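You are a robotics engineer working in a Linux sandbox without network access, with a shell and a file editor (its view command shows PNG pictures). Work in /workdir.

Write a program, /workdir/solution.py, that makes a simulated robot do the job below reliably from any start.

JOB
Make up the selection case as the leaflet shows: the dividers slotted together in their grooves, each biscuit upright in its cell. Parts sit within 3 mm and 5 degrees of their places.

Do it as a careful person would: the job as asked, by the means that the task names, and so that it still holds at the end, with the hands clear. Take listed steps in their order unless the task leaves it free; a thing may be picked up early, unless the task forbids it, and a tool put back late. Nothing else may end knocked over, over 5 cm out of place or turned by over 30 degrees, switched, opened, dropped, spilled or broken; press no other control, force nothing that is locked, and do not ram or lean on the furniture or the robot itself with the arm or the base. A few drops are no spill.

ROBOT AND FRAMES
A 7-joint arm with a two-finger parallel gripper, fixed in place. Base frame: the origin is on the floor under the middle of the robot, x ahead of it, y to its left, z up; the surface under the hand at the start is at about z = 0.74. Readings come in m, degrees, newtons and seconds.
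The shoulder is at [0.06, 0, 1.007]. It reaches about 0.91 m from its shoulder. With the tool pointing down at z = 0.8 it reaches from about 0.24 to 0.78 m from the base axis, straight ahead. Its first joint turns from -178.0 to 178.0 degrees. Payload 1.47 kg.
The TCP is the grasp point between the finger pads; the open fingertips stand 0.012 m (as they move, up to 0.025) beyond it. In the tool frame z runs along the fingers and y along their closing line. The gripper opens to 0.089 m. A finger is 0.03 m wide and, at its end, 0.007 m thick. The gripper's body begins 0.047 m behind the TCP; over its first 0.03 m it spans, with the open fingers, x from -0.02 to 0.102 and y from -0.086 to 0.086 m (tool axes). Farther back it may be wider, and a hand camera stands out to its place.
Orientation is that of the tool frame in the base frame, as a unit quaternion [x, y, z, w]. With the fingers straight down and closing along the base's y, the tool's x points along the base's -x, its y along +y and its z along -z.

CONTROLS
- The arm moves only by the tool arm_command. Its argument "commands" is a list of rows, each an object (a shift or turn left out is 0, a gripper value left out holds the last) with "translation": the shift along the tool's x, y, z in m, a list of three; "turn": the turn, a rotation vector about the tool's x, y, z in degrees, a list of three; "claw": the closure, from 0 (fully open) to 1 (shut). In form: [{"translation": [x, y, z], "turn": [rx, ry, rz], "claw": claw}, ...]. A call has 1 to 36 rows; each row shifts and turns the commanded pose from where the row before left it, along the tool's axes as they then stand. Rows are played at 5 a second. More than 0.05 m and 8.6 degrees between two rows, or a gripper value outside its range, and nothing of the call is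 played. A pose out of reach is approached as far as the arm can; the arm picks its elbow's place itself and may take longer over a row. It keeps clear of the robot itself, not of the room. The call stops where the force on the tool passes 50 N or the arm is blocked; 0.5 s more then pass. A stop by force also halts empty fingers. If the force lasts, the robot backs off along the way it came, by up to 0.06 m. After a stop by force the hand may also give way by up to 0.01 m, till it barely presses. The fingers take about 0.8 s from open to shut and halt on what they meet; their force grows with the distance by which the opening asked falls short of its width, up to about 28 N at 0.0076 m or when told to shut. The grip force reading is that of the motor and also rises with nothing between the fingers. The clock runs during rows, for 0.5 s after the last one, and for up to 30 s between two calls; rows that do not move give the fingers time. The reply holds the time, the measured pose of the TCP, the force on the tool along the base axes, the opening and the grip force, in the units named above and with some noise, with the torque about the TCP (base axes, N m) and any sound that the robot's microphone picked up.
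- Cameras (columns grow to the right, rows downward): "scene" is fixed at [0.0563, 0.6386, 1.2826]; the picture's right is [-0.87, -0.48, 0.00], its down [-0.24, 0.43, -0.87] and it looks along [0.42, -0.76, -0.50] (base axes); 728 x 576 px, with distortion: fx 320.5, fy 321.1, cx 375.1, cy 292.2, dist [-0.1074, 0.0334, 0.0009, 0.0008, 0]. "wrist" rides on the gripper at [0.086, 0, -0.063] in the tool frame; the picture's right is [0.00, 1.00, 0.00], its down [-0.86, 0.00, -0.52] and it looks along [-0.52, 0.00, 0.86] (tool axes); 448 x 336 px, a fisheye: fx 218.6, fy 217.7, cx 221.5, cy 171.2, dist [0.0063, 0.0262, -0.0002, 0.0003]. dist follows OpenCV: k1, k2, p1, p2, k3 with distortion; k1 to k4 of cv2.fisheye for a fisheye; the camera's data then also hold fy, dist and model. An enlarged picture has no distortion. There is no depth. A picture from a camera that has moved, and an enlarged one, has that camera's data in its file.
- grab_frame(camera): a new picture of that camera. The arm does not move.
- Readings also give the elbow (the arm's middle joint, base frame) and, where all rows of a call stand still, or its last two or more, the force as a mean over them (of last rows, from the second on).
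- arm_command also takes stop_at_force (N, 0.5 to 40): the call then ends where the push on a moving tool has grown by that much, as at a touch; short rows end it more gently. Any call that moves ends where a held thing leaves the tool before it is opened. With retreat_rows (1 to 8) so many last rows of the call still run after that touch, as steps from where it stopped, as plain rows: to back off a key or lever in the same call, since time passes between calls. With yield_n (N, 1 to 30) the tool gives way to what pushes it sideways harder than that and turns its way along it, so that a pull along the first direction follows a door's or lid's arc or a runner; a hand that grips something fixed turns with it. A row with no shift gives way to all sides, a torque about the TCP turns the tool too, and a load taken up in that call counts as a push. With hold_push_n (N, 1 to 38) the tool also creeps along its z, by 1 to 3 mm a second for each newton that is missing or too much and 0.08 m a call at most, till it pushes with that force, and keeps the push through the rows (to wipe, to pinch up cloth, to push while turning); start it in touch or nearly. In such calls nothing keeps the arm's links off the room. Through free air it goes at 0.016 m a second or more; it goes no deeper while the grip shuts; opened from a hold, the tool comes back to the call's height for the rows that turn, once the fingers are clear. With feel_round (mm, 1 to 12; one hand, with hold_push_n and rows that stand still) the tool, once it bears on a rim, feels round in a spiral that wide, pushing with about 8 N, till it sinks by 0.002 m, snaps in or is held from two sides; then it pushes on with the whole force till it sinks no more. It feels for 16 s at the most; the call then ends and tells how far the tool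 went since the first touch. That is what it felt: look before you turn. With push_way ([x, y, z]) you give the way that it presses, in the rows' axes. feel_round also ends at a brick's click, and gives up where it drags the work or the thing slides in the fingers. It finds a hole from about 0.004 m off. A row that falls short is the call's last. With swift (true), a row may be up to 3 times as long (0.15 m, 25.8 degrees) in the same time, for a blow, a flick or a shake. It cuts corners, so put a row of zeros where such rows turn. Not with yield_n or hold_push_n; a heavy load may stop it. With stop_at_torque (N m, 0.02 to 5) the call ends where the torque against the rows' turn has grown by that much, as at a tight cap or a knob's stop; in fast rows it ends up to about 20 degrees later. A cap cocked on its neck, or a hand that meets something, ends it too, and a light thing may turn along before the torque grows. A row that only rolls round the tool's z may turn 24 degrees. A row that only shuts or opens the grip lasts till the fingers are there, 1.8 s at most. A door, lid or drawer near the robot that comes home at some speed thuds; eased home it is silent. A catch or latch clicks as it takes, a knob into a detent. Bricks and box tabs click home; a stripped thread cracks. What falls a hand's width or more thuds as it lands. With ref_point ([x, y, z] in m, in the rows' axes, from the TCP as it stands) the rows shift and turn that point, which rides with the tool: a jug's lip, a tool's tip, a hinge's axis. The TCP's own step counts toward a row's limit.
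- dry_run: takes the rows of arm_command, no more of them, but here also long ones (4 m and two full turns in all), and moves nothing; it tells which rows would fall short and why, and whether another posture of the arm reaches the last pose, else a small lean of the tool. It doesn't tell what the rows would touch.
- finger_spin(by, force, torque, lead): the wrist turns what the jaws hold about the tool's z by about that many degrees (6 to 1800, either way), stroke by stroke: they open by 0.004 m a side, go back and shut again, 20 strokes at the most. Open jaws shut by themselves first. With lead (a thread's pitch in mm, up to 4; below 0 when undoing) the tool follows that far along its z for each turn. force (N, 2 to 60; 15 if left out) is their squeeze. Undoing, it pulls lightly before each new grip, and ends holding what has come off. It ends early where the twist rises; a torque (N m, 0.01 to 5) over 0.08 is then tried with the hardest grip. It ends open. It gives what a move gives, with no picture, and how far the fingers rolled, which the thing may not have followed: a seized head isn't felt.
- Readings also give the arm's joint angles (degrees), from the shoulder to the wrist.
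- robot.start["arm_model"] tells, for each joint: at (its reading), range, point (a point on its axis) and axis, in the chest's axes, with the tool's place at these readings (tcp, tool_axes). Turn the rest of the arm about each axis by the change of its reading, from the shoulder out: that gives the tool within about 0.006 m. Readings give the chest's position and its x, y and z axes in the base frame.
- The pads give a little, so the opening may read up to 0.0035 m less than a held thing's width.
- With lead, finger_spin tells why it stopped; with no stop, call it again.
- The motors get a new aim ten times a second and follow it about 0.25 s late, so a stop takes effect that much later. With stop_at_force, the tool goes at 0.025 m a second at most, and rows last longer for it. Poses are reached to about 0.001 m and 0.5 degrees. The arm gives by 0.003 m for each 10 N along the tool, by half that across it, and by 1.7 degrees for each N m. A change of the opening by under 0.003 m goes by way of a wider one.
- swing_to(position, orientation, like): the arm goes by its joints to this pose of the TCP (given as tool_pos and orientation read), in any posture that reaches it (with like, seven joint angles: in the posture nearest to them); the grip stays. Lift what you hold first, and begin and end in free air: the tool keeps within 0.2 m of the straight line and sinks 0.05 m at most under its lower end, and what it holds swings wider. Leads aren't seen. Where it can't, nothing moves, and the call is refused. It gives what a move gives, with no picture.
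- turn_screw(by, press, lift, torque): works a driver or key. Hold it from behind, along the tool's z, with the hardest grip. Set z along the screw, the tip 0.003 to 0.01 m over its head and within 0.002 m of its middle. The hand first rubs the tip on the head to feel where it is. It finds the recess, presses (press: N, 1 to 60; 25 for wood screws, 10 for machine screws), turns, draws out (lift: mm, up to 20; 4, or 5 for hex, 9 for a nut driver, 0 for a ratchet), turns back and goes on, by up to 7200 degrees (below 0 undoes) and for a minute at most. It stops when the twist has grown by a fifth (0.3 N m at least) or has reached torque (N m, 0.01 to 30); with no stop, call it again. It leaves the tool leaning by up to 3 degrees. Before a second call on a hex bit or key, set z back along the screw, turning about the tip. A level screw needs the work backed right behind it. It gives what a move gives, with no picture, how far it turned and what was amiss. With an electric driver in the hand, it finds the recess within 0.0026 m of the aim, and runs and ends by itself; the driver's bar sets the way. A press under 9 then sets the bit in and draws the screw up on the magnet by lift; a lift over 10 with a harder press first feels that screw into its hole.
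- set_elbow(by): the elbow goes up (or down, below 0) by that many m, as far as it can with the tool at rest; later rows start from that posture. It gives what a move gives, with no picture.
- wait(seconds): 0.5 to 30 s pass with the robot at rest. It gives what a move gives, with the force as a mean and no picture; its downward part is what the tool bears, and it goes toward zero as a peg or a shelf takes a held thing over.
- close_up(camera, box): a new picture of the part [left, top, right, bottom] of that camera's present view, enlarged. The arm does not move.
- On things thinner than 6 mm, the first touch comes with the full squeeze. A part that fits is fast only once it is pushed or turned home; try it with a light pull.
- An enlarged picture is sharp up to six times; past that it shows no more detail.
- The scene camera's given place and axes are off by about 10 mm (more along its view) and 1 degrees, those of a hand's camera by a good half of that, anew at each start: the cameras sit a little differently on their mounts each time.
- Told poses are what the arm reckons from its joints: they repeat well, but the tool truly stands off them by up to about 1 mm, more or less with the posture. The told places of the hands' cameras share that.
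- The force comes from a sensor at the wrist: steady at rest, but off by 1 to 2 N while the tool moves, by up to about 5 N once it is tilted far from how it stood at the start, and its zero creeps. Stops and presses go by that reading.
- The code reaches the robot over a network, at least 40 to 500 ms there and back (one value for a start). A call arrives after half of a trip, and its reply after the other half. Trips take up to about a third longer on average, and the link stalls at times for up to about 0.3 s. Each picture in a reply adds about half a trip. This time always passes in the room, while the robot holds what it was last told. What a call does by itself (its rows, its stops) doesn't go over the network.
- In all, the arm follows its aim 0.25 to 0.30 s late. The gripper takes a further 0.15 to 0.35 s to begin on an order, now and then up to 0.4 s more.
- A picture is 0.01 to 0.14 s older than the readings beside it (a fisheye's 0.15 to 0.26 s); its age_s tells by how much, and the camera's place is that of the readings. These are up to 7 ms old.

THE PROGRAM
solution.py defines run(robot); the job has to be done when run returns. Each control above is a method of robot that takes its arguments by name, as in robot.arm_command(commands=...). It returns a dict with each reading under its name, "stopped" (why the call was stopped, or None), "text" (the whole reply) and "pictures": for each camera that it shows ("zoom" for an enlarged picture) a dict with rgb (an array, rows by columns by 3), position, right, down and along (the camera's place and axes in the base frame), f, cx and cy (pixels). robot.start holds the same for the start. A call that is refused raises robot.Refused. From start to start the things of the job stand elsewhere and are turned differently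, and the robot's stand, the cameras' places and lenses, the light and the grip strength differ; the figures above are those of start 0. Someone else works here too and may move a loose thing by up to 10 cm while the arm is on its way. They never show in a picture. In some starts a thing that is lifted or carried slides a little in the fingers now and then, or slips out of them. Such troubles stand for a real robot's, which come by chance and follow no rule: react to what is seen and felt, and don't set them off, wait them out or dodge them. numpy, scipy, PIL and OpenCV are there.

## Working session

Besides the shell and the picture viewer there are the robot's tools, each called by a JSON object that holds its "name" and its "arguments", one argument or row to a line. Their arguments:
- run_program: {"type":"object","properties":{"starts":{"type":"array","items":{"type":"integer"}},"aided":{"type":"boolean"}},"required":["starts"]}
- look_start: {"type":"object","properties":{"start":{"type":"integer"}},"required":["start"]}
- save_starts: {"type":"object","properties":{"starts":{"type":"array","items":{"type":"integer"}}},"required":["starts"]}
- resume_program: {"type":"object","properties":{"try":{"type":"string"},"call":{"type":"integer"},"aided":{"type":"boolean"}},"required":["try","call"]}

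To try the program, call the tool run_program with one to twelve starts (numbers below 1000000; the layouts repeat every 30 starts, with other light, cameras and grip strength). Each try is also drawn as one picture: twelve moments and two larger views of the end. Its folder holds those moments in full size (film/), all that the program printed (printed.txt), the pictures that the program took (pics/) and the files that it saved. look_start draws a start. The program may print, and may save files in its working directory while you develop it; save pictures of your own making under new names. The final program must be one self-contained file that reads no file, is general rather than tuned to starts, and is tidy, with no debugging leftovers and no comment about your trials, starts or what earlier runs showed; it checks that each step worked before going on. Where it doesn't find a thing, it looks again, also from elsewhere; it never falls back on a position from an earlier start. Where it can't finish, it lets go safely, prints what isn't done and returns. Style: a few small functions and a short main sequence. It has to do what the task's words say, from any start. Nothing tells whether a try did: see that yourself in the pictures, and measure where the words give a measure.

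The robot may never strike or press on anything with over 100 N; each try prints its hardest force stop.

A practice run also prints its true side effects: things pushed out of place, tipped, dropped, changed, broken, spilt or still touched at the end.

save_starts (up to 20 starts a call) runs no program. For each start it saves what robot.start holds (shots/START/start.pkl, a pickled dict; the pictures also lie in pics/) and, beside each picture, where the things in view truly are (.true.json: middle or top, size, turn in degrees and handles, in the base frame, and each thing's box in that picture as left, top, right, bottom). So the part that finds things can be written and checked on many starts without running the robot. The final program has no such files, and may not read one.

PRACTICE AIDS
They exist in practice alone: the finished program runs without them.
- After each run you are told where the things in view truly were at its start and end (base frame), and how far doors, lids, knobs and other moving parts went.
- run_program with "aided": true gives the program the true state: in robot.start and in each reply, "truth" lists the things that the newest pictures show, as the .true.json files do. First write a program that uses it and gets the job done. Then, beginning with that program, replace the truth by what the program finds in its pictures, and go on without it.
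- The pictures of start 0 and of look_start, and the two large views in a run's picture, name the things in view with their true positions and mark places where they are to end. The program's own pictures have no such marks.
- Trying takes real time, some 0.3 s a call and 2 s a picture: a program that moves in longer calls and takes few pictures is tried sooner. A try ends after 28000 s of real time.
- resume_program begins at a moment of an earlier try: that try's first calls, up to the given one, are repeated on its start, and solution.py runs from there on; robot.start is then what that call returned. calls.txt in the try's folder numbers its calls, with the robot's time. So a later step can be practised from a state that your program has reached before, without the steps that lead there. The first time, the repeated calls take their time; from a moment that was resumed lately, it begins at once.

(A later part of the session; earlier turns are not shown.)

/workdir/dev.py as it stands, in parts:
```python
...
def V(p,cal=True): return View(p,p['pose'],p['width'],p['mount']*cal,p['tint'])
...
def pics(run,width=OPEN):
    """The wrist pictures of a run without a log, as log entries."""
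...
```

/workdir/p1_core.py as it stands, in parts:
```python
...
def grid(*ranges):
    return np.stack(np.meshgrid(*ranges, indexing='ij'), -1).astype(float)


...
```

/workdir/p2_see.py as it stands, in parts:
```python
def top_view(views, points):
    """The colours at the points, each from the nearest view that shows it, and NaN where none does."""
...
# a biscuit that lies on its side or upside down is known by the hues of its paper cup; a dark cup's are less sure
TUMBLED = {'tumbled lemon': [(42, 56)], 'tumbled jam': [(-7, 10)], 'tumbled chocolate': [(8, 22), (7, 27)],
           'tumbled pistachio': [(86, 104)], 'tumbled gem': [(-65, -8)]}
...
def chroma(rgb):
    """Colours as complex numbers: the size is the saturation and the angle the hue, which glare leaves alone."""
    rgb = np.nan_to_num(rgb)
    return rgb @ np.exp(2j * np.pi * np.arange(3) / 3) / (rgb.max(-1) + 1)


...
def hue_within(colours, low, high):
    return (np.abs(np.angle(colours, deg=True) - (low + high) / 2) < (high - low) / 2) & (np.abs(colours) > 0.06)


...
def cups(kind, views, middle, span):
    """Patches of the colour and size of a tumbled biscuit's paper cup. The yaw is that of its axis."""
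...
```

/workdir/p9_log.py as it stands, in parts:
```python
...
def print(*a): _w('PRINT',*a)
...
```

{"name": "run_program", "arguments": {
  "starts": [6010,6011,6012,6013,6014,6015,6016,6017,6018,6019]
}}

```text
start 6010: the program ran to its end; ended at 550 s after 351 calls; force stops 0; side effects: none; picture: runs/058_start6010/film.png
truly, at the start (base frame, m): selection case middle [0.592, 0.099, 0.755], turned 101.0 degrees; cream divider middle [0.487, 0.351, 0.76], turned -88.0 degrees; cream divider middle [0.527, 0.352, 0.76], turned -88.0 degrees; black divider middle [0.567, 0.354, 0.76], turned -88.0 degrees; black divider middle [0.607, 0.355, 0.76], turned -88.0 degrees; iced gem middle [0.718, -0.212, 0.757], turned -40.0 degrees; chocolate cup middle [0.763, 0.074, 0.754], turned -22.0 degrees; pistachio macaron middle [0.631, -0.108, 0.757], turned 44.0 degrees; jam drop middle [0.615, -0.288, 0.754], turned 171.0 degrees; lemon round middle [0.421, -0.158, 0.754], turned -13.0 degrees; jam drop middle [0.901, -0.215, 0.754], turned -26.0 degrees; pistachio macaron middle [0.446, -0.26, 0.754], turned 57.0 degrees; chocolate cup middle [0.401, -0.008, 0.754], turned 121.0 degrees; iced gem middle [0.547, -0.104, 0.757], turned 50.0 degrees; baking tray middle [0.643, -0.152, 0.744], turned -90.0 degrees
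truly, at the end (base frame, m): selection case middle [0.59, 0.099, 0.755], turned 101.0 degrees; cream divider middle [0.559, 0.093, 0.758], turned -79.0 degrees; cream divider middle [0.62, 0.105, 0.758], turned -79.0 degrees; black divider middle [0.584, 0.129, 0.758], turned 11.0 degrees; black divider middle [0.596, 0.068, 0.758], turned -169.0 degrees; iced gem middle [0.663, 0.049, 0.759], turned -28.0 degrees; chocolate cup middle [0.529, 0.087, 0.759], turned 21.0 degrees; pistachio macaron middle [0.542, 0.027, 0.759], turned 55.0 degrees; jam drop middle [0.577, 0.159, 0.759], turned -116.0 degrees; lemon round middle [0.59, 0.099, 0.759], turned 60.0 degrees; jam drop middle [0.6, 0.038, 0.759], turned -14.0 degrees; pistachio macaron middle [0.638, 0.172, 0.759], turned 68.0 degrees; chocolate cup middle [0.65, 0.111, 0.759], turned 133.0 degrees; iced gem middle [0.517, 0.148, 0.759], turned 62.0 degrees; baking tray middle [0.643, -0.152, 0.744], turned -90.0 degrees
The selection case is made up.

start 6011: the program ran to its end; ended at 575 s after 352 calls; force stops 0; side effects: none; picture: runs/058_start6011/film.png
truly, at the start (base frame, m): selection case middle [0.656, 0.055, 0.755], turned -95.0 degrees; cream divider middle [0.602, 0.279, 0.76], turned -84.0 degrees; cream divider middle [0.641, 0.283, 0.76], turned -84.0 degrees; black divider middle [0.681, 0.287, 0.76], turned -84.0 degrees; black divider middle [0.721, 0.291, 0.76], turned -84.0 degrees; iced gem middle [0.727, -0.227, 0.757], turned -39.0 degrees; chocolate cup middle [0.483, 0.205, 0.754], turned -93.0 degrees; pistachio macaron middle [0.568, -0.27, 0.757], turned 7.0 degrees; jam drop middle [0.464, -0.266, 0.754], turned -155.0 degrees; lemon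 round middle [0.427, -0.123, 0.754], turned 161.0 degrees; jam drop middle [0.713, -0.111, 0.757], turned 141.0 degrees; pistachio macaron middle [0.443, -0.028, 0.754], turned -85.0 degrees; chocolate cup middle [0.589, -0.2, 0.757], turned -97.0 degrees; iced gem middle [0.922, -0.128, 0.754], turned 53.0 degrees; baking tray middle [0.643, -0.202, 0.744], turned -90.0 degrees
truly, at the end (base frame, m): selection case middle [0.655, 0.055, 0.755], turned -95.0 degrees; cream divider middle [0.624, 0.058, 0.758], turned -95.0 degrees; cream divider middle [0.687, 0.052, 0.758], turned -95.0 degrees; black divider middle [0.653, 0.024, 0.758], turned -5.0 degrees; black divider middle [0.658, 0.086, 0.758], turned -5.0 degrees; iced gem middle [0.6, 0.123, 0.759], turned -42.0 degrees; chocolate cup middle [0.717, 0.051, 0.759], turned -99.0 degrees; pistachio macaron middle [0.589, -0.001, 0.759], turned 4.0 degrees; jam drop middle [0.661, 0.118, 0.759], turned -160.0 degrees; lemon round middle [0.656, 0.055, 0.759], turned 156.0 degrees; jam drop middle [0.651, -0.007, 0.759], turned 138.0 degrees; pistachio macaron middle [0.723, 0.112, 0.759], turned -89.0 degrees; chocolate cup middle [0.594, 0.061, 0.759], turned -104.0 degrees; iced gem middle [0.711, -0.013, 0.759], turned 49.0 degrees; baking tray middle [0.643, -0.202, 0.744], turned -90.0 degrees
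The selection case is made up.

start 6012: the program ran to its end; ended at 488 s after 331 calls; force stops 0; side effects: none; picture: runs/058_start6012/film.png
truly, at the start (base frame, m): selection case middle [0.599, 0.097, 0.755], turned -88.0 degrees; cream divider middle [0.424, 0.343, 0.76], turned -82.0 degrees; cream divider middle [0.463, 0.348, 0.76], turned -82.0 degrees; black divider middle [0.503, 0.353, 0.76], turned -82.0 degrees; black divider middle [0.543, 0.359, 0.76], turned -82.0 degrees; iced gem middle [0.805, -0.103, 0.754], turned -165.0 degrees; chocolate cup middle [0.399, -0.135, 0.754], turned 112.0 degrees; pistachio macaron middle [0.662, -0.188, 0.757], turned 149.0 degrees; jam drop middle [0.52, -0.222, 0.757], turned -159.0 degrees; lemon round middle [0.373, 0.013, 0.754], turned -126.0 degrees; jam drop middle [0.59, -0.116, 0.757], turned 84.0 degrees; pistachio macaron middle [0.524, -0.302, 0.754], turned -30.0 degrees; chocolate cup middle [0.385, 0.093, 0.754], turned -22.0 degrees; iced gem middle [0.516, -0.118, 0.757], turned 149.0 degrees; divider rack middle [0.483, 0.351, 0.748], turned -82.0 degrees; fuse cap middle [0.528, 0.511, 0.751], turned 90.0 degrees
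truly, at the end (base frame, m): selection case middle [0.6, 0.097, 0.755], turned -88.0 degrees; cream divider middle [0.631, 0.098, 0.758], turned -88.0 degrees; cream divider middle [0.569, 0.096, 0.758], turned -88.0 degrees; black divider middle [0.599, 0.128, 0.758], turned 2.0 degrees; black divider middle [0.601, 0.066, 0.758], turned 2.0 degrees; iced gem middle [0.665, 0.038, 0.759], turned -94.0 degrees; chocolate cup middle [0.662, 0.1, 0.759], turned 114.0 degrees; pistachio macaron middle [0.54, 0.033, 0.759], turned 150.0 degrees; jam drop middle [0.597, 0.158, 0.759], turned -157.0 degrees; lemon round middle [0.6, 0.097, 0.759], turned -63.0 degrees; jam drop middle [0.602, 0.034, 0.759], turned 87.0 degrees; pistachio macaron middle [0.66, 0.161, 0.759], turned -30.0 degrees; chocolate cup middle [0.539, 0.095, 0.759], turned -20.0 degrees; iced gem middle [0.535, 0.157, 0.759], turned 149.0 degrees; baking tray middle [0.593, -0.152, 0.744], turned -90.0 degrees
The selection case is made up.

start 6013: the program ran to its end; ended at 623 s after 347 calls; force stops 0; side effects: none; picture: runs/058_start6013/film.png
truly, at the start (base frame, m): selection case middle [0.646, 0.143, 0.755], turned -90.0 degrees; cream divider middle [0.563, 0.431, 0.76], turned -103.0 degrees; cream divider middle [0.602, 0.422, 0.76], turned -103.0 degrees; black divider middle [0.641, 0.412, 0.76], turned -103.0 degrees; black divider middle [0.68, 0.403, 0.76], turned -103.0 degrees; iced gem middle [0.879, -0.173, 0.754], turned -43.0 degrees; chocolate cup middle [0.468, 0.0, 0.754], turned -160.0 degrees; pistachio macaron middle [0.664, -0.234, 0.754], turned 3.0 degrees; jam drop middle [0.574, -0.241, 0.754], turned -6.0 degrees; lemon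 round middle [0.738, -0.085, 0.757], turned -63.0 degrees; jam drop middle [0.549, -0.04, 0.757], turned 20.0 degrees; pistachio macaron middle [0.721, -0.164, 0.757], turned -124.0 degrees; chocolate cup middle [0.449, -0.07, 0.754], turned 153.0 degrees; iced gem middle [0.654, -0.029, 0.757], turned 140.0 degrees; divider rack middle [0.621, 0.417, 0.748], turned -103.0 degrees; fuse cap middle [0.578, 0.561, 0.751], turned 90.0 degrees
truly, at the end (base frame, m): selection case middle [0.645, 0.143, 0.755], turned -90.0 degrees; cream divider middle [0.613, 0.142, 0.758], turned -90.0 degrees; cream divider middle [0.676, 0.143, 0.758], turned -90.0 degrees; black divider middle [0.645, 0.111, 0.758], turned -180.0 degrees; black divider middle [0.645, 0.173, 0.758], turned -180.0 degrees; iced gem middle [0.707, 0.082, 0.759], turned -42.0 degrees; chocolate cup middle [0.583, 0.142, 0.759], turned -161.0 degrees; pistachio macaron middle [0.707, 0.203, 0.759], turned 5.0 degrees; jam drop middle [0.645, 0.08, 0.759], turned -7.0 degrees; lemon round middle [0.645, 0.143, 0.759], turned -4.0 degrees; jam drop middle [0.645, 0.205, 0.759], turned 19.0 degrees; pistachio macaron middle [0.584, 0.079, 0.759], turned -123.0 degrees; chocolate cup middle [0.706, 0.143, 0.759], turned 153.0 degrees; iced gem middle [0.583, 0.203, 0.759], turned 140.0 degrees; baking tray middle [0.643, -0.102, 0.744], turned -90.0 degrees
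The selection case is made up.

start 6014: the program ran to its end; ended at 705 s after 435 calls; force stops 0; side effects: none; picture: runs/058_start6014/film.png
truly, at the start (base frame, m): selection case middle [0.693, 0.096, 0.755], turned -97.0 degrees; cream divider middle [0.627, 0.319, 0.76], turned -88.0 degrees; cream divider middle [0.667, 0.32, 0.76], turned -88.0 degrees; black divider middle [0.707, 0.322, 0.76], turned -88.0 degrees; black divider middle [0.747, 0.323, 0.76], turned -88.0 degrees; iced gem middle [0.899, -0.18, 0.754], turned 89.0 degrees; chocolate cup middle [0.611, -0.14, 0.757], turned 105.0 degrees; pistachio macaron middle [0.865, -0.248, 0.754], turned 30.0 degrees; jam drop middle [0.47, 0.022, 0.754], turned 151.0 degrees; lemon round middle [0.693, -0.162, 0.757], turned -96.0 degrees; jam drop middle [0.458, -0.051, 0.754], turned 10.0 degrees; pistachio macaron middle [0.499, -0.253, 0.754], turned -156.0 degrees; chocolate cup middle [0.509, 0.136, 0.754], turned -12.0 degrees; iced gem middle [0.766, -0.082, 0.757], turned 26.0 degrees; baking tray middle [0.693, -0.152, 0.744], turned -90.0 degrees
truly, at the end (base frame, m): selection case middle [0.693, 0.096, 0.755], turned -97.0 degrees; cream divider middle [0.662, 0.1, 0.758], turned -97.0 degrees; cream divider middle [0.724, 0.092, 0.758], turned -97.0 degrees; black divider middle [0.69, 0.065, 0.758], turned -7.0 degrees; black divider middle [0.697, 0.127, 0.758], turned 173.0 degrees; iced gem middle [0.747, 0.028, 0.759], turned 81.0 degrees; chocolate cup middle [0.632, 0.104, 0.759], turned 96.0 degrees; pistachio macaron middle [0.762, 0.15, 0.759], turned 22.0 degrees; jam drop middle [0.7, 0.157, 0.759], turned 143.0 degrees; lemon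 round middle [0.694, 0.096, 0.759], turned -105.0 degrees; jam drop middle [0.686, 0.034, 0.759], turned 27.0 degrees; pistachio macaron middle [0.625, 0.042, 0.759], turned -162.0 degrees; chocolate cup middle [0.755, 0.089, 0.759], turned -18.0 degrees; iced gem middle [0.64, 0.165, 0.759], turned 20.0 degrees; baking tray middle [0.693, -0.152, 0.744], turned -90.0 degrees
jam biscuit for place (-1, 0): stopped in row 9: the held thing left the tool; the commanded pose is now the measured one
jam biscuit for place (-1, 0): stopped in row 3: the held thing left the tool; the commanded pose is now the measured one
The selection case is made up.

start 6015: the program ran to its end; ended at 539 s after 366 calls; force stops 0; side effects: none; picture: runs/058_start6015/film.png
truly, at the start (base frame, m): selection case middle [0.582, 0.217, 0.755], turned -88.0 degrees; cream divider middle [0.507, 0.479, 0.76], turned -100.0 degrees; cream divider middle [0.546, 0.472, 0.76], turned -100.0 degrees; black divider middle [0.586, 0.465, 0.76], turned -100.0 degrees; black divider middle [0.625, 0.459, 0.76], turned -100.0 degrees; iced gem middle [0.672, 0.037, 0.757], turned 166.0 degrees; chocolate cup middle [0.575, -0.199, 0.754], turned -26.0 degrees; pistachio macaron middle [0.604, -0.047, 0.757], turned -154.0 degrees; jam drop middle [0.367, 0.069, 0.754], turned -100.0 degrees; lemon round middle [0.668, -0.139, 0.757], turned 15.0 degrees; jam drop middle [0.439, -0.029, 0.754], turned -148.0 degrees; pistachio macaron middle [0.671, -0.053, 0.757], turned -173.0 degrees; chocolate cup middle [0.785, -0.083, 0.754], turned 176.0 degrees; iced gem middle [0.416, 0.166, 0.754], turned -52.0 degrees; baking tray middle [0.593, -0.052, 0.744], turned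 -90.0 degrees; selection leaflet middle [0.833, 0.2, 0.873], turned -89.0 degrees
truly, at the end (base frame, m): selection case middle [0.583, 0.217, 0.755], turned -87.0 degrees; cream divider middle [0.614, 0.219, 0.758], turned -87.0 degrees; cream divider middle [0.551, 0.216, 0.758], turned -87.0 degrees; black divider middle [0.584, 0.186, 0.758], turned -177.0 degrees; black divider middle [0.581, 0.248, 0.758], turned -177.0 degrees; iced gem middle [0.518, 0.275, 0.759], turned 171.0 degrees; chocolate cup middle [0.644, 0.221, 0.759], turned -25.0 degrees; pistachio macaron middle [0.524, 0.152, 0.759], turned -151.0 degrees; jam drop middle [0.587, 0.155, 0.759], turned -98.0 degrees; lemon round middle [0.582, 0.218, 0.759], turned 98.0 degrees; jam drop middle [0.58, 0.278, 0.759], turned -144.0 degrees; pistachio macaron middle [0.642, 0.283, 0.759], turned -168.0 degrees; chocolate cup middle [0.521, 0.216, 0.759], turned -111.0 degrees; iced gem middle [0.649, 0.159, 0.759], turned -51.0 degrees; baking tray middle [0.593, -0.052, 0.744], turned -90.0 degrees
gem biscuit for place (-1, -1): the fingers did not get hold of it
The selection case is made up.

start 6016: the program ran to its end; ended at 587 s after 350 calls; force stops 0; side effects: none; picture: runs/058_start6016/film.png
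truly, at the start (base frame, m): selection case middle [0.514, 0.248, 0.755], turned -96.0 degrees; cream divider middle [0.451, 0.538, 0.76], turned -109.0 degrees; cream divider middle [0.488, 0.525, 0.76], turned -109.0 degrees; black divider middle [0.526, 0.512, 0.76], turned -109.0 degrees; black divider middle [0.564, 0.499, 0.76], turned -109.0 degrees; iced gem middle [0.4, -0.061, 0.754], turned 72.0 degrees; chocolate cup middle [0.579, 0.083, 0.757], turned -109.0 degrees; pistachio macaron middle [0.676, 0.052, 0.757], turned -141.0 degrees; jam drop middle [0.367, 0.06, 0.754], turned -114.0 degrees; lemon round middle [0.577, -0.139, 0.754], turned 32.0 degrees; jam drop middle [0.663, 0.144, 0.754], turned 83.0 degrees; pistachio macaron middle [0.566, -0.014, 0.757], turned -49.0 degrees; chocolate cup middle [0.437, 0.08, 0.754], turned 133.0 degrees; iced gem middle [0.676, 0.304, 0.754], turned 158.0 degrees; baking tray middle [0.593, -0.002, 0.744], turned -90.0 degrees
truly, at the end (base frame, m): selection case middle [0.514, 0.247, 0.755], turned -96.0 degrees; cream divider middle [0.483, 0.25, 0.758], turned -96.0 degrees; cream divider middle [0.545, 0.244, 0.758], turned -96.0 degrees; black divider middle [0.511, 0.216, 0.758], turned 174.0 degrees; black divider middle [0.517, 0.278, 0.758], turned 174.0 degrees; iced gem middle [0.569, 0.18, 0.759], turned 68.0 degrees; chocolate cup middle [0.452, 0.254, 0.759], turned -114.0 degrees; pistachio macaron middle [0.445, 0.192, 0.759], turned -148.0 degrees; jam drop middle [0.52, 0.309, 0.759], turned -121.0 degrees; lemon round middle [0.514, 0.247, 0.759], turned 27.0 degrees; jam drop middle [0.506, 0.186, 0.759], turned 77.0 degrees; pistachio macaron middle [0.581, 0.303, 0.759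], turned -54.0 degrees; chocolate cup middle [0.575, 0.241, 0.759], turned 127.0 degrees; iced gem middle [0.458, 0.315, 0.759], turned 152.0 degrees; baking tray middle [0.593, -0.002, 0.744], turned -90.0 degrees
black divider for place (0.5, 0): stopped in row 1: the held thing left the tool; the commanded pose is now the measured one
The selection case is made up.

start 6017: the program ran to its end; ended at 775 s after 485 calls; force stops 0; side effects: none; picture: runs/058_start6017/film.png
truly, at the start (base frame, m): selection case middle [0.65, 0.115, 0.755], turned 5.0 degrees; cream divider middle [0.562, 0.327, 0.76], turned -68.0 degrees; cream divider middle [0.599, 0.342, 0.76], turned -68.0 degrees; black divider middle [0.636, 0.357, 0.76], turned -68.0 degrees; black divider middle [0.673, 0.373, 0.76], turned -68.0 degrees; iced gem middle [0.425, -0.232, 0.754], turned -102.0 degrees; chocolate cup middle [0.813, -0.148, 0.754], turned -141.0 degrees; pistachio macaron middle [0.469, 0.042, 0.754], turned 67.0 degrees; jam drop middle [0.499, -0.24, 0.757], turned 168.0 degrees; lemon round middle [0.638, -0.29, 0.754], turned -175.0 degrees; jam drop middle [0.656, -0.064, 0.757], turned 65.0 degrees; pistachio macaron middle [0.608, -0.221, 0.757], turned 0.0 degrees; chocolate cup middle [0.521, -0.101, 0.757], turned -130.0 degrees; iced gem middle [0.738, -0.194, 0.754], turned 107.0 degrees; baking tray middle [0.593, -0.152, 0.744], turned -90.0 degrees
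truly, at the end (base frame, m): selection case middle [0.65, 0.114, 0.755], turned 5.0 degrees; cream divider middle [0.648, 0.145, 0.758], turned 5.0 degrees; cream divider middle [0.653, 0.083, 0.758], turned 5.0 degrees; black divider middle [0.619, 0.111, 0.758], turned -85.0 degrees; black divider middle [0.681, 0.117, 0.758], turned -85.0 degrees; iced gem middle [0.594, 0.047, 0.759], turned -97.0 degrees; chocolate cup middle [0.655, 0.053, 0.759], turned -68.0 degrees; pistachio macaron middle [0.717, 0.058, 0.759], turned 72.0 degrees; jam drop middle [0.713, 0.12, 0.759], turned 173.0 degrees; lemon round middle [0.651, 0.116, 0.759], turned -166.0 degrees; jam drop middle [0.589, 0.108, 0.759], turned 67.0 degrees; pistachio macaron middle [0.583, 0.171, 0.759], turned 4.0 degrees; chocolate cup middle [0.645, 0.177, 0.759], turned -124.0 degrees; iced gem middle [0.707, 0.181, 0.759], turned 110.0 degrees; baking tray middle [0.593, -0.152, 0.744], turned -90.0 degrees
black divider for place (0.5, 0): stopped in row 5: the held thing left the tool; the commanded pose is now the measured one
black divider for place (-0.5, 0): stopped in row 1: the held thing left the tool; the commanded pose is now the measured one
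The selection case is made up.

start 6018: the program ran to its end; ended at 1091 s after 529 calls; force stops 0; side effects: none; picture: runs/058_start6018/film.png
truly, at the start (base frame, m): selection case middle [0.732, 0.205, 0.755], turned -2.0 degrees; cream divider middle [0.504, 0.419, 0.76], turned -61.0 degrees; cream divider middle [0.539, 0.438, 0.76], turned -61.0 degrees; black divider middle [0.574, 0.458, 0.76], turned -61.0 degrees; black divider middle [0.609, 0.477, 0.76], turned -61.0 degrees; iced gem middle [0.67, -0.129, 0.757], turned 1.0 degrees; chocolate cup middle [0.687, 0.013, 0.757], turned -65.0 degrees; pistachio macaron middle [0.463, -0.1, 0.754], turned 55.0 degrees; jam drop middle [0.487, -0.185, 0.754], turned -81.0 degrees; lemon round middle [0.732, -0.055, 0.757], turned 64.0 degrees; jam drop middle [0.667, -0.187, 0.754], turned 81.0 degrees; pistachio macaron middle [0.451, 0.059, 0.754], turned 164.0 degrees; chocolate cup middle [0.466, 0.187, 0.754], turned -15.0 degrees; iced gem middle [0.766, 0.018, 0.757], turned 26.0 degrees; baking tray middle [0.693, -0.052, 0.744], turned -90.0 degrees
truly, at the end (base frame, m): selection case middle [0.733, 0.206, 0.755], turned -2.0 degrees; cream divider middle [0.735, 0.237, 0.758], turned -2.0 degrees; cream divider middle [0.732, 0.175, 0.758], turned -2.0 degrees; black divider middle [0.702, 0.208, 0.758], turned -92.0 degrees; black divider middle [0.765, 0.205, 0.758], turned -92.0 degrees; iced gem middle [0.799, 0.266, 0.759], turned 89.0 degrees; chocolate cup middle [0.737, 0.268, 0.759], turned 23.0 degrees; pistachio macaron middle [0.793, 0.142, 0.759], turned -38.0 degrees; jam drop middle [0.796, 0.205, 0.759], turned -173.0 degrees; lemon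 round middle [0.733, 0.207, 0.759], turned 64.0 degrees; jam drop middle [0.672, 0.209, 0.759], turned 78.0 degrees; pistachio macaron middle [0.674, 0.27, 0.759], turned -119.0 degrees; chocolate cup middle [0.616, 0.202, 0.759], turned -57.0 degrees; iced gem middle [0.669, 0.147, 0.759], turned 25.0 degrees; baking tray middle [0.693, -0.052, 0.744], turned -90.0 degrees
lemon biscuit for place (0, 0): the fingers did not get hold of it
chocolate biscuit for place (0, -1): stopped in row 11: the held thing left the tool; the commanded pose is now the measured one
chocolate biscuit for place (0, -1): it is not to be found within reach
Not done: chocolate biscuit for place (0, -1)

start 6019: the program ran to its end; ended at 553 s after 364 calls; force stops 0; side effects: none; picture: runs/058_start6019/film.png
truly, at the start (base frame, m): selection case middle [0.655, 0.183, 0.755], turned -91.0 degrees; cream divider middle [0.477, 0.394, 0.76], turned -75.0 degrees; cream divider middle [0.516, 0.405, 0.76], turned -75.0 degrees; black divider middle [0.555, 0.415, 0.76], turned -75.0 degrees; black divider middle [0.593, 0.426, 0.76], turned -75.0 degrees; iced gem middle [0.716, -0.052, 0.757], turned 90.0 degrees; chocolate cup middle [0.394, 0.038, 0.754], turned -122.0 degrees; pistachio macaron middle [0.645, -0.075, 0.757], turned 178.0 degrees; jam drop middle [0.445, -0.137, 0.754], turned 105.0 degrees; lemon round middle [0.916, -0.049, 0.754], turned 177.0 degrees; jam drop middle [0.503, 0.184, 0.754], turned -17.0 degrees; pistachio macaron middle [0.823, -0.132, 0.754], turned -28.0 degrees; chocolate cup middle [0.707, 0.035, 0.757], turned -124.0 degrees; iced gem middle [0.599, 0.013, 0.757], turned -10.0 degrees; baking tray middle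 [0.643, -0.052, 0.744], turned -90.0 degrees; divider rack middle [0.535, 0.41, 0.748], turned -75.0 degrees
truly, at the end (base frame, m): selection case middle [0.656, 0.183, 0.755], turned -91.0 degrees; cream divider middle [0.624, 0.183, 0.758], turned -91.0 degrees; cream divider middle [0.687, 0.183, 0.758], turned -91.0 degrees; black divider middle [0.656, 0.214, 0.758], turned -1.0 degrees; black divider middle [0.655, 0.152, 0.758], turned -1.0 degrees; iced gem middle [0.717, 0.121, 0.759], turned 89.0 degrees; chocolate cup middle [0.717, 0.183, 0.759], turned -124.0 degrees; pistachio macaron middle [0.593, 0.123, 0.759], turned 176.0 degrees; jam drop middle [0.655, 0.122, 0.759], turned 102.0 degrees; lemon round middle [0.654, 0.184, 0.759], turned 176.0 degrees; jam drop middle [0.657, 0.246, 0.759], turned -18.0 degrees; pistachio macaron middle [0.72, 0.245, 0.759], turned 1.0 degrees; chocolate cup middle [0.595, 0.184, 0.759], turned -125.0 degrees; iced gem middle [0.594, 0.247, 0.759], turned -12.0 degrees; baking tray middle [0.643, -0.052, 0.744], turned -90.0 degrees
The selection case is made up.
```

```bash
cd /workdir && cat t_p.py && python3 t_p.py 058_start6018 list55 | cut -c1-80 | head -70 | paste - - 
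```

```text
from dev import *
import glob
r=sys.argv[1]; L=pics(r); F=sorted(int(f.split('/')[-1].split('_')[0]) for f in glob.glob(f'runs/{r}/pics/*wrist.png'))[1:]
if len(sys.argv)==2 or sys.argv[2].startswith('list'):
    for i,p in enumerate(L):
        if i>=int(sys.argv[2][4:]): print(i,F[i],(p['pose']*[1e3,1e3,1e3,1,1,1]).round().astype(int)[:5],end=' | ')
else:
    ims=[]
    for i in map(int,sys.argv[2].split(',')):
        im=bgr(L[i]); cv2.putText(im,str(i),(5,20),0,0.6,(0,0,255),2); ims.append(im)
    while len(ims)%3: ims.append(ims[0]*0)
    cv2.imwrite('/tmp/a.png',np.vstack([np.hstack(ims[i:i+3]) for i in range(0,len(ims),3)]))
55 245 [686  16 827 -90   5] | 56 254 [660 269 846  -2   5] | 57 256 [731 268 83	
```

View /workdir/runs/058_start6018/film.png

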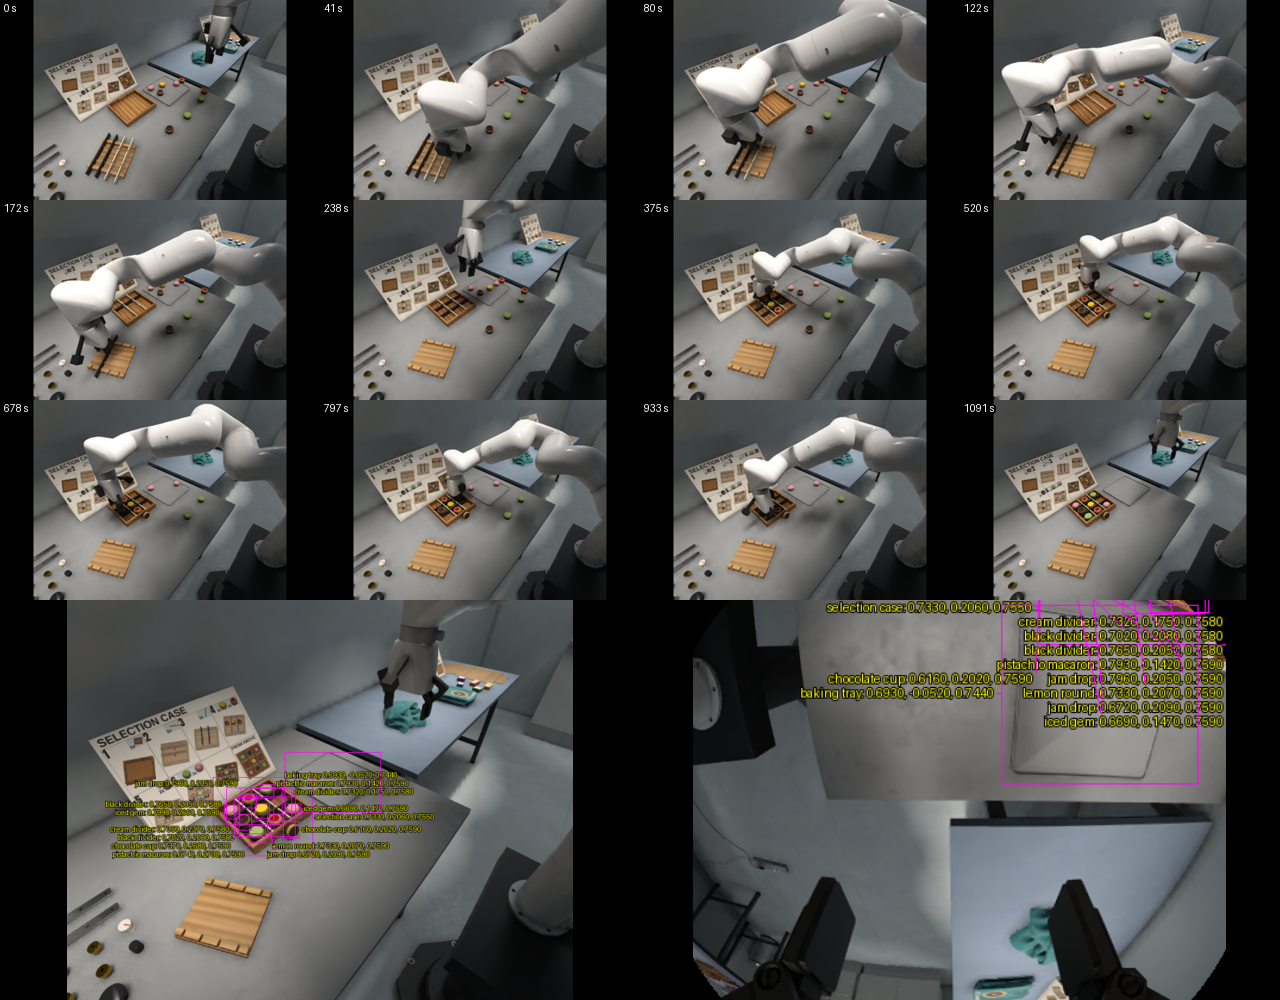

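```bash
cd /workdir && python3 t_p.py 058_start6018 list60 | cut -c1-1500; python3 t_p.py 058_start6018 63,64,65,66,67,68
```

```text
60 269 [465 259 843 -90   0] | 61 271 [464 187 828 -90   0] | 62 282 [ 599  390 1020   90   15] | 63 285 [ 600  170 1021   90   15] | 64 287 [ 599  -50 1021   90   15] | 65 289 [ 598 -270 1021   90   15] | 66 292 [716 144 848  -1  10] | 67 300 [747 143 879  -1  10] | 68 307 [687 145 878  -2  10] | 69 315 [699 323 861 -90 -15] | 70 323 [699 293 892 -90 -15] | 71 330 [699 353 892 -90 -15] | 72 338 [643 219 862 -90 -15] | 73 360 [591 -25 832   0 -15] | 74 362 [622 -25 861   0 -15] | 75 364 [562 -24 862   0 -15] | 76 366 [ 600 -271 1020   90   15] | 77 368 [ 599  -50 1021   90   15] | 78 371 [ 598  170 1021   90   15] | 79 373 [ 599  390 1021   90   15] | 80 376 [676 340 849 -92   0] | 81 384 [675 310 880 -92   0] | 82 391 [662 371 880 -92   0] | 83 397 [ 524  464 1022   90   15] | 84 400 [ 525  245 1021   90   15] | 85 402 [ 524   25 1021   90   15] | 86 404 [ 524 -195 1022   90   15] | 87 407 [749  86 835 -90 -15] | 88 409 [750  88 834 -90 -15] | 89 411 [ 524  315 1020   90   15] | 90 413 [ 525   95 1022   90   15] | 91 416 [ 526 -125 1022   90   15] | 92 418 [ 524 -345 1021   90   15] | 93 421 [719 267 848  -2  20] | 94 428 [661 146 850  -3   0] | 95 436 [719 144 849  -2  10] | 96 443 [599 149 850  -2   0] | 97 450 [637 283 862   0   0] | 98 458 [666 283 893   0   0] | 99 465 [606 283 892   0   0] | 100 472 [605 274 849  -2   0] | 101 480 [548 172 843   0   0] | 102 482 [383  46 841  10   0] | 103 484 [451  59 828  10   0] | 104 492 [670 202 847  88   0] | 105 494 [675 271 831
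```

View /tmp/a.png

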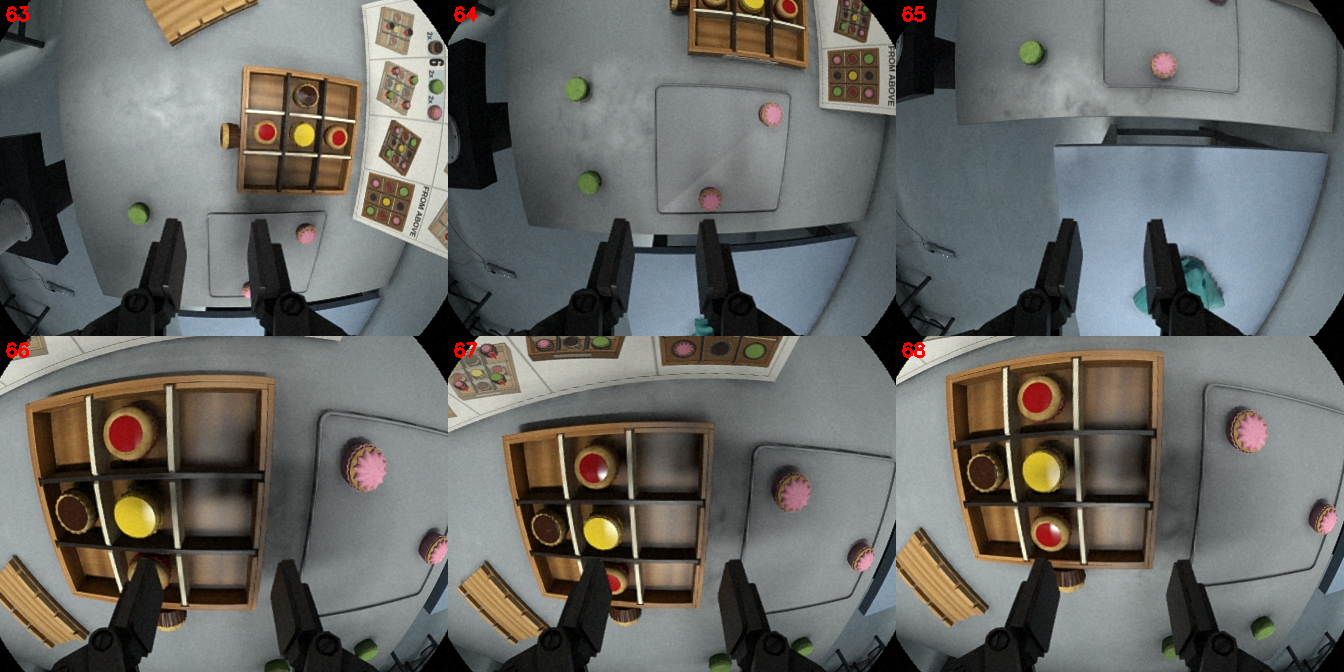

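```bash
cd /workdir && cat > t_q.py <<'EOF'
from dev import *
L=pics('058_start6018',0.06); ims=[]
g=np.array([0.616,0.202,0.742,0])
for idx in ([62,63,64,65],[72],[76,77,78,79],[83,84,85,86],[89,90,91,92],[101]):
    views=[V(L[i]) for i in idx]
    plane = g[:3] + grid(*(np.arange(-h, h, 0.001) for h in (0.06,0.06)), [0.025])[:, :, 0]
    rgb=np.nan_to_num(top_view(views,plane)); c=chroma(cv2.blur(rgb,(3,3)))
    col=[(255*(rgb/rgb.max())**.7).astype(np.uint8)[...,::-1]]
    col.append(cv2.applyColorMap(np.clip(np.angle(c,deg=True)*6,0,255).astype(np.uint8),cv2.COLORMAP_JET)*(np.abs(c)>0.06)[...,None].astype(np.uint8))
    for h in TUMBLED['tumbled chocolate']:
        a=hue_within(c,*h); m=ndimage.binary_opening(ndimage.binary_fill_holes(ndimage.binary_closing(a)),iterations=4)
        col.append(np.repeat((a*100+m*155).astype(np.uint8)[...,None],3,-1))
    ims.append(np.vstack(col)); print(idx,[t.place for t in cups('tumbled chocolate',views,g,(0.06,0.06))])
cv2.imwrite('/tmp/a.png',cv2.resize(np.hstack(ims),None,fx=1.7,fy=1.7))
EOF
python3 t_q.py; sed -n 336,362p runs/058_start6018/calls.txt | cut -c1-150
```

```text
[62, 63, 64, 65] [array([0.62, 0.2 , 0.74, 0.  ]), array([ 0.64,  0.15,  0.74, 90.  ])]
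[72] [array([  0.62,   0.2 ,   0.74, 170.  ]), array([ 0.63,  0.2 ,  0.74, 85.  ])]
[76, 77, 78, 79] []
[83, 84, 85, 86] [array([ 0.64,  0.21,  0.74, 85.  ])]
[89, 90, 91, 92] []
[101] [array([  0.62,   0.21,   0.74, 175.  ]), array([ 0.65,  0.16,  0.74, 90.  ])]
336 680.7 s arm_command
337 682.4 s arm_command
338 688.2 s arm_command
339 689.9 s arm_command
340 691.9 s arm_command
341 694.0 s arm_command
342 694.4 s grab_frame
343 696.8 s arm_command
344 699.0 s arm_command
345 704.7 s arm_command
346 706.5 s arm_command
347 713.2 s arm_command
348 713.6 s grab_frame
349 716.5 s arm_command
350 717.0 s grab_frame
351 719.9 s arm_command
352 720.3 s grab_frame
353 723.3 s arm_command
354 723.7 s grab_frame
355 731.3 s arm_command
356 738.0 s arm_command
357 738.4 s grab_frame
358 740.2 s arm_command
359 740.6 s grab_frame
360 747.6 s arm_command
361 748.0 s grab_frame
362 750.9 s arm_command
```

View /tmp/a.png

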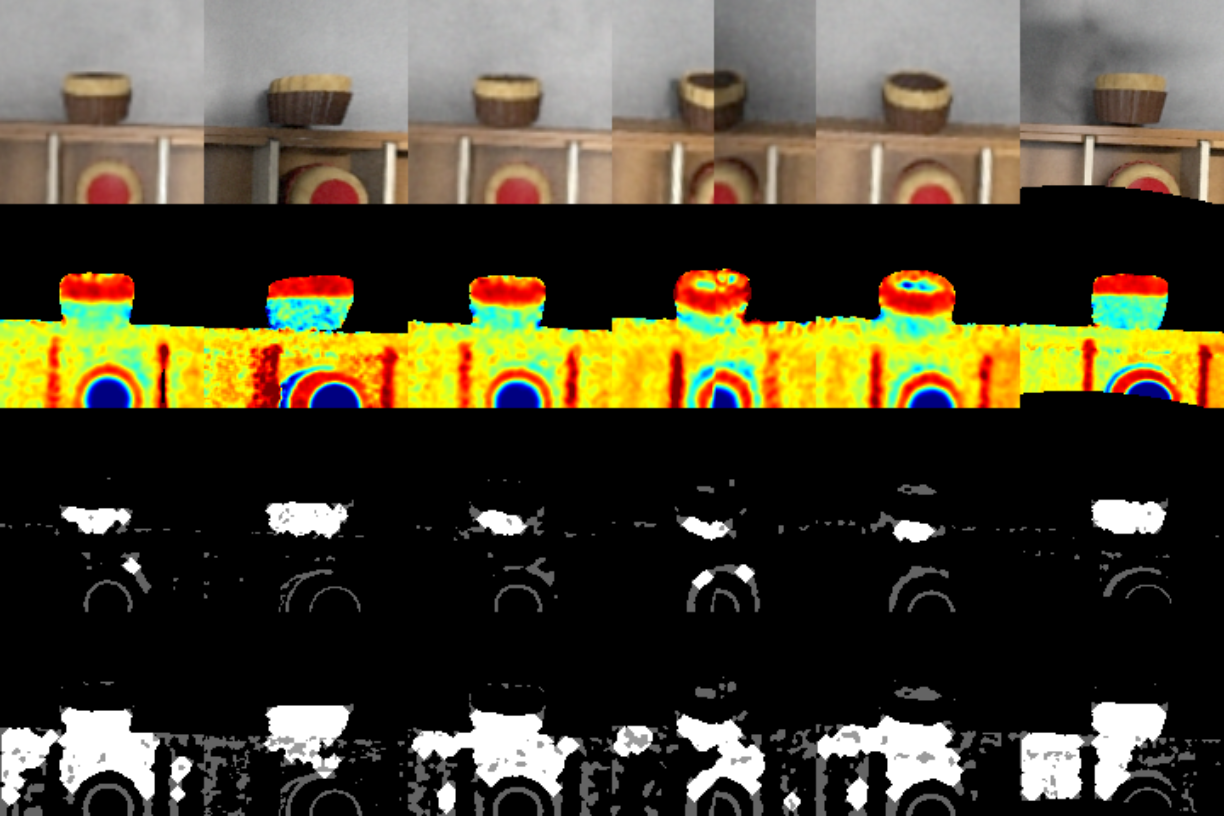

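```bash
cd /workdir && ls runs/058_start6018/ ; ls runs/058_start6018/pics | sed -n 145,156p | tr '\n' ' '; grep -n grab_frame runs/058_start6018/calls.txt | sed -n 72,76p; python3 t_p.py 058_start6018 69,72,73,74,75,77
```

```text
calls.txt
film
film.png
pics
printed.txt
solution.py
323_wrist.json 323_wrist.png 330_wrist.json 330_wrist.png 338_wrist.json 338_wrist.png 360_wrist.json 360_wrist.png 362_wrist.json 362_wrist.png 364_wrist.json 364_wrist.png 285:285 564.4 s grab_frame
292:292 579.5 s grab_frame
313:313 627.6 s grab_frame
315:315 630.0 s grab_frame
317:317 632.3 s grab_frame
```

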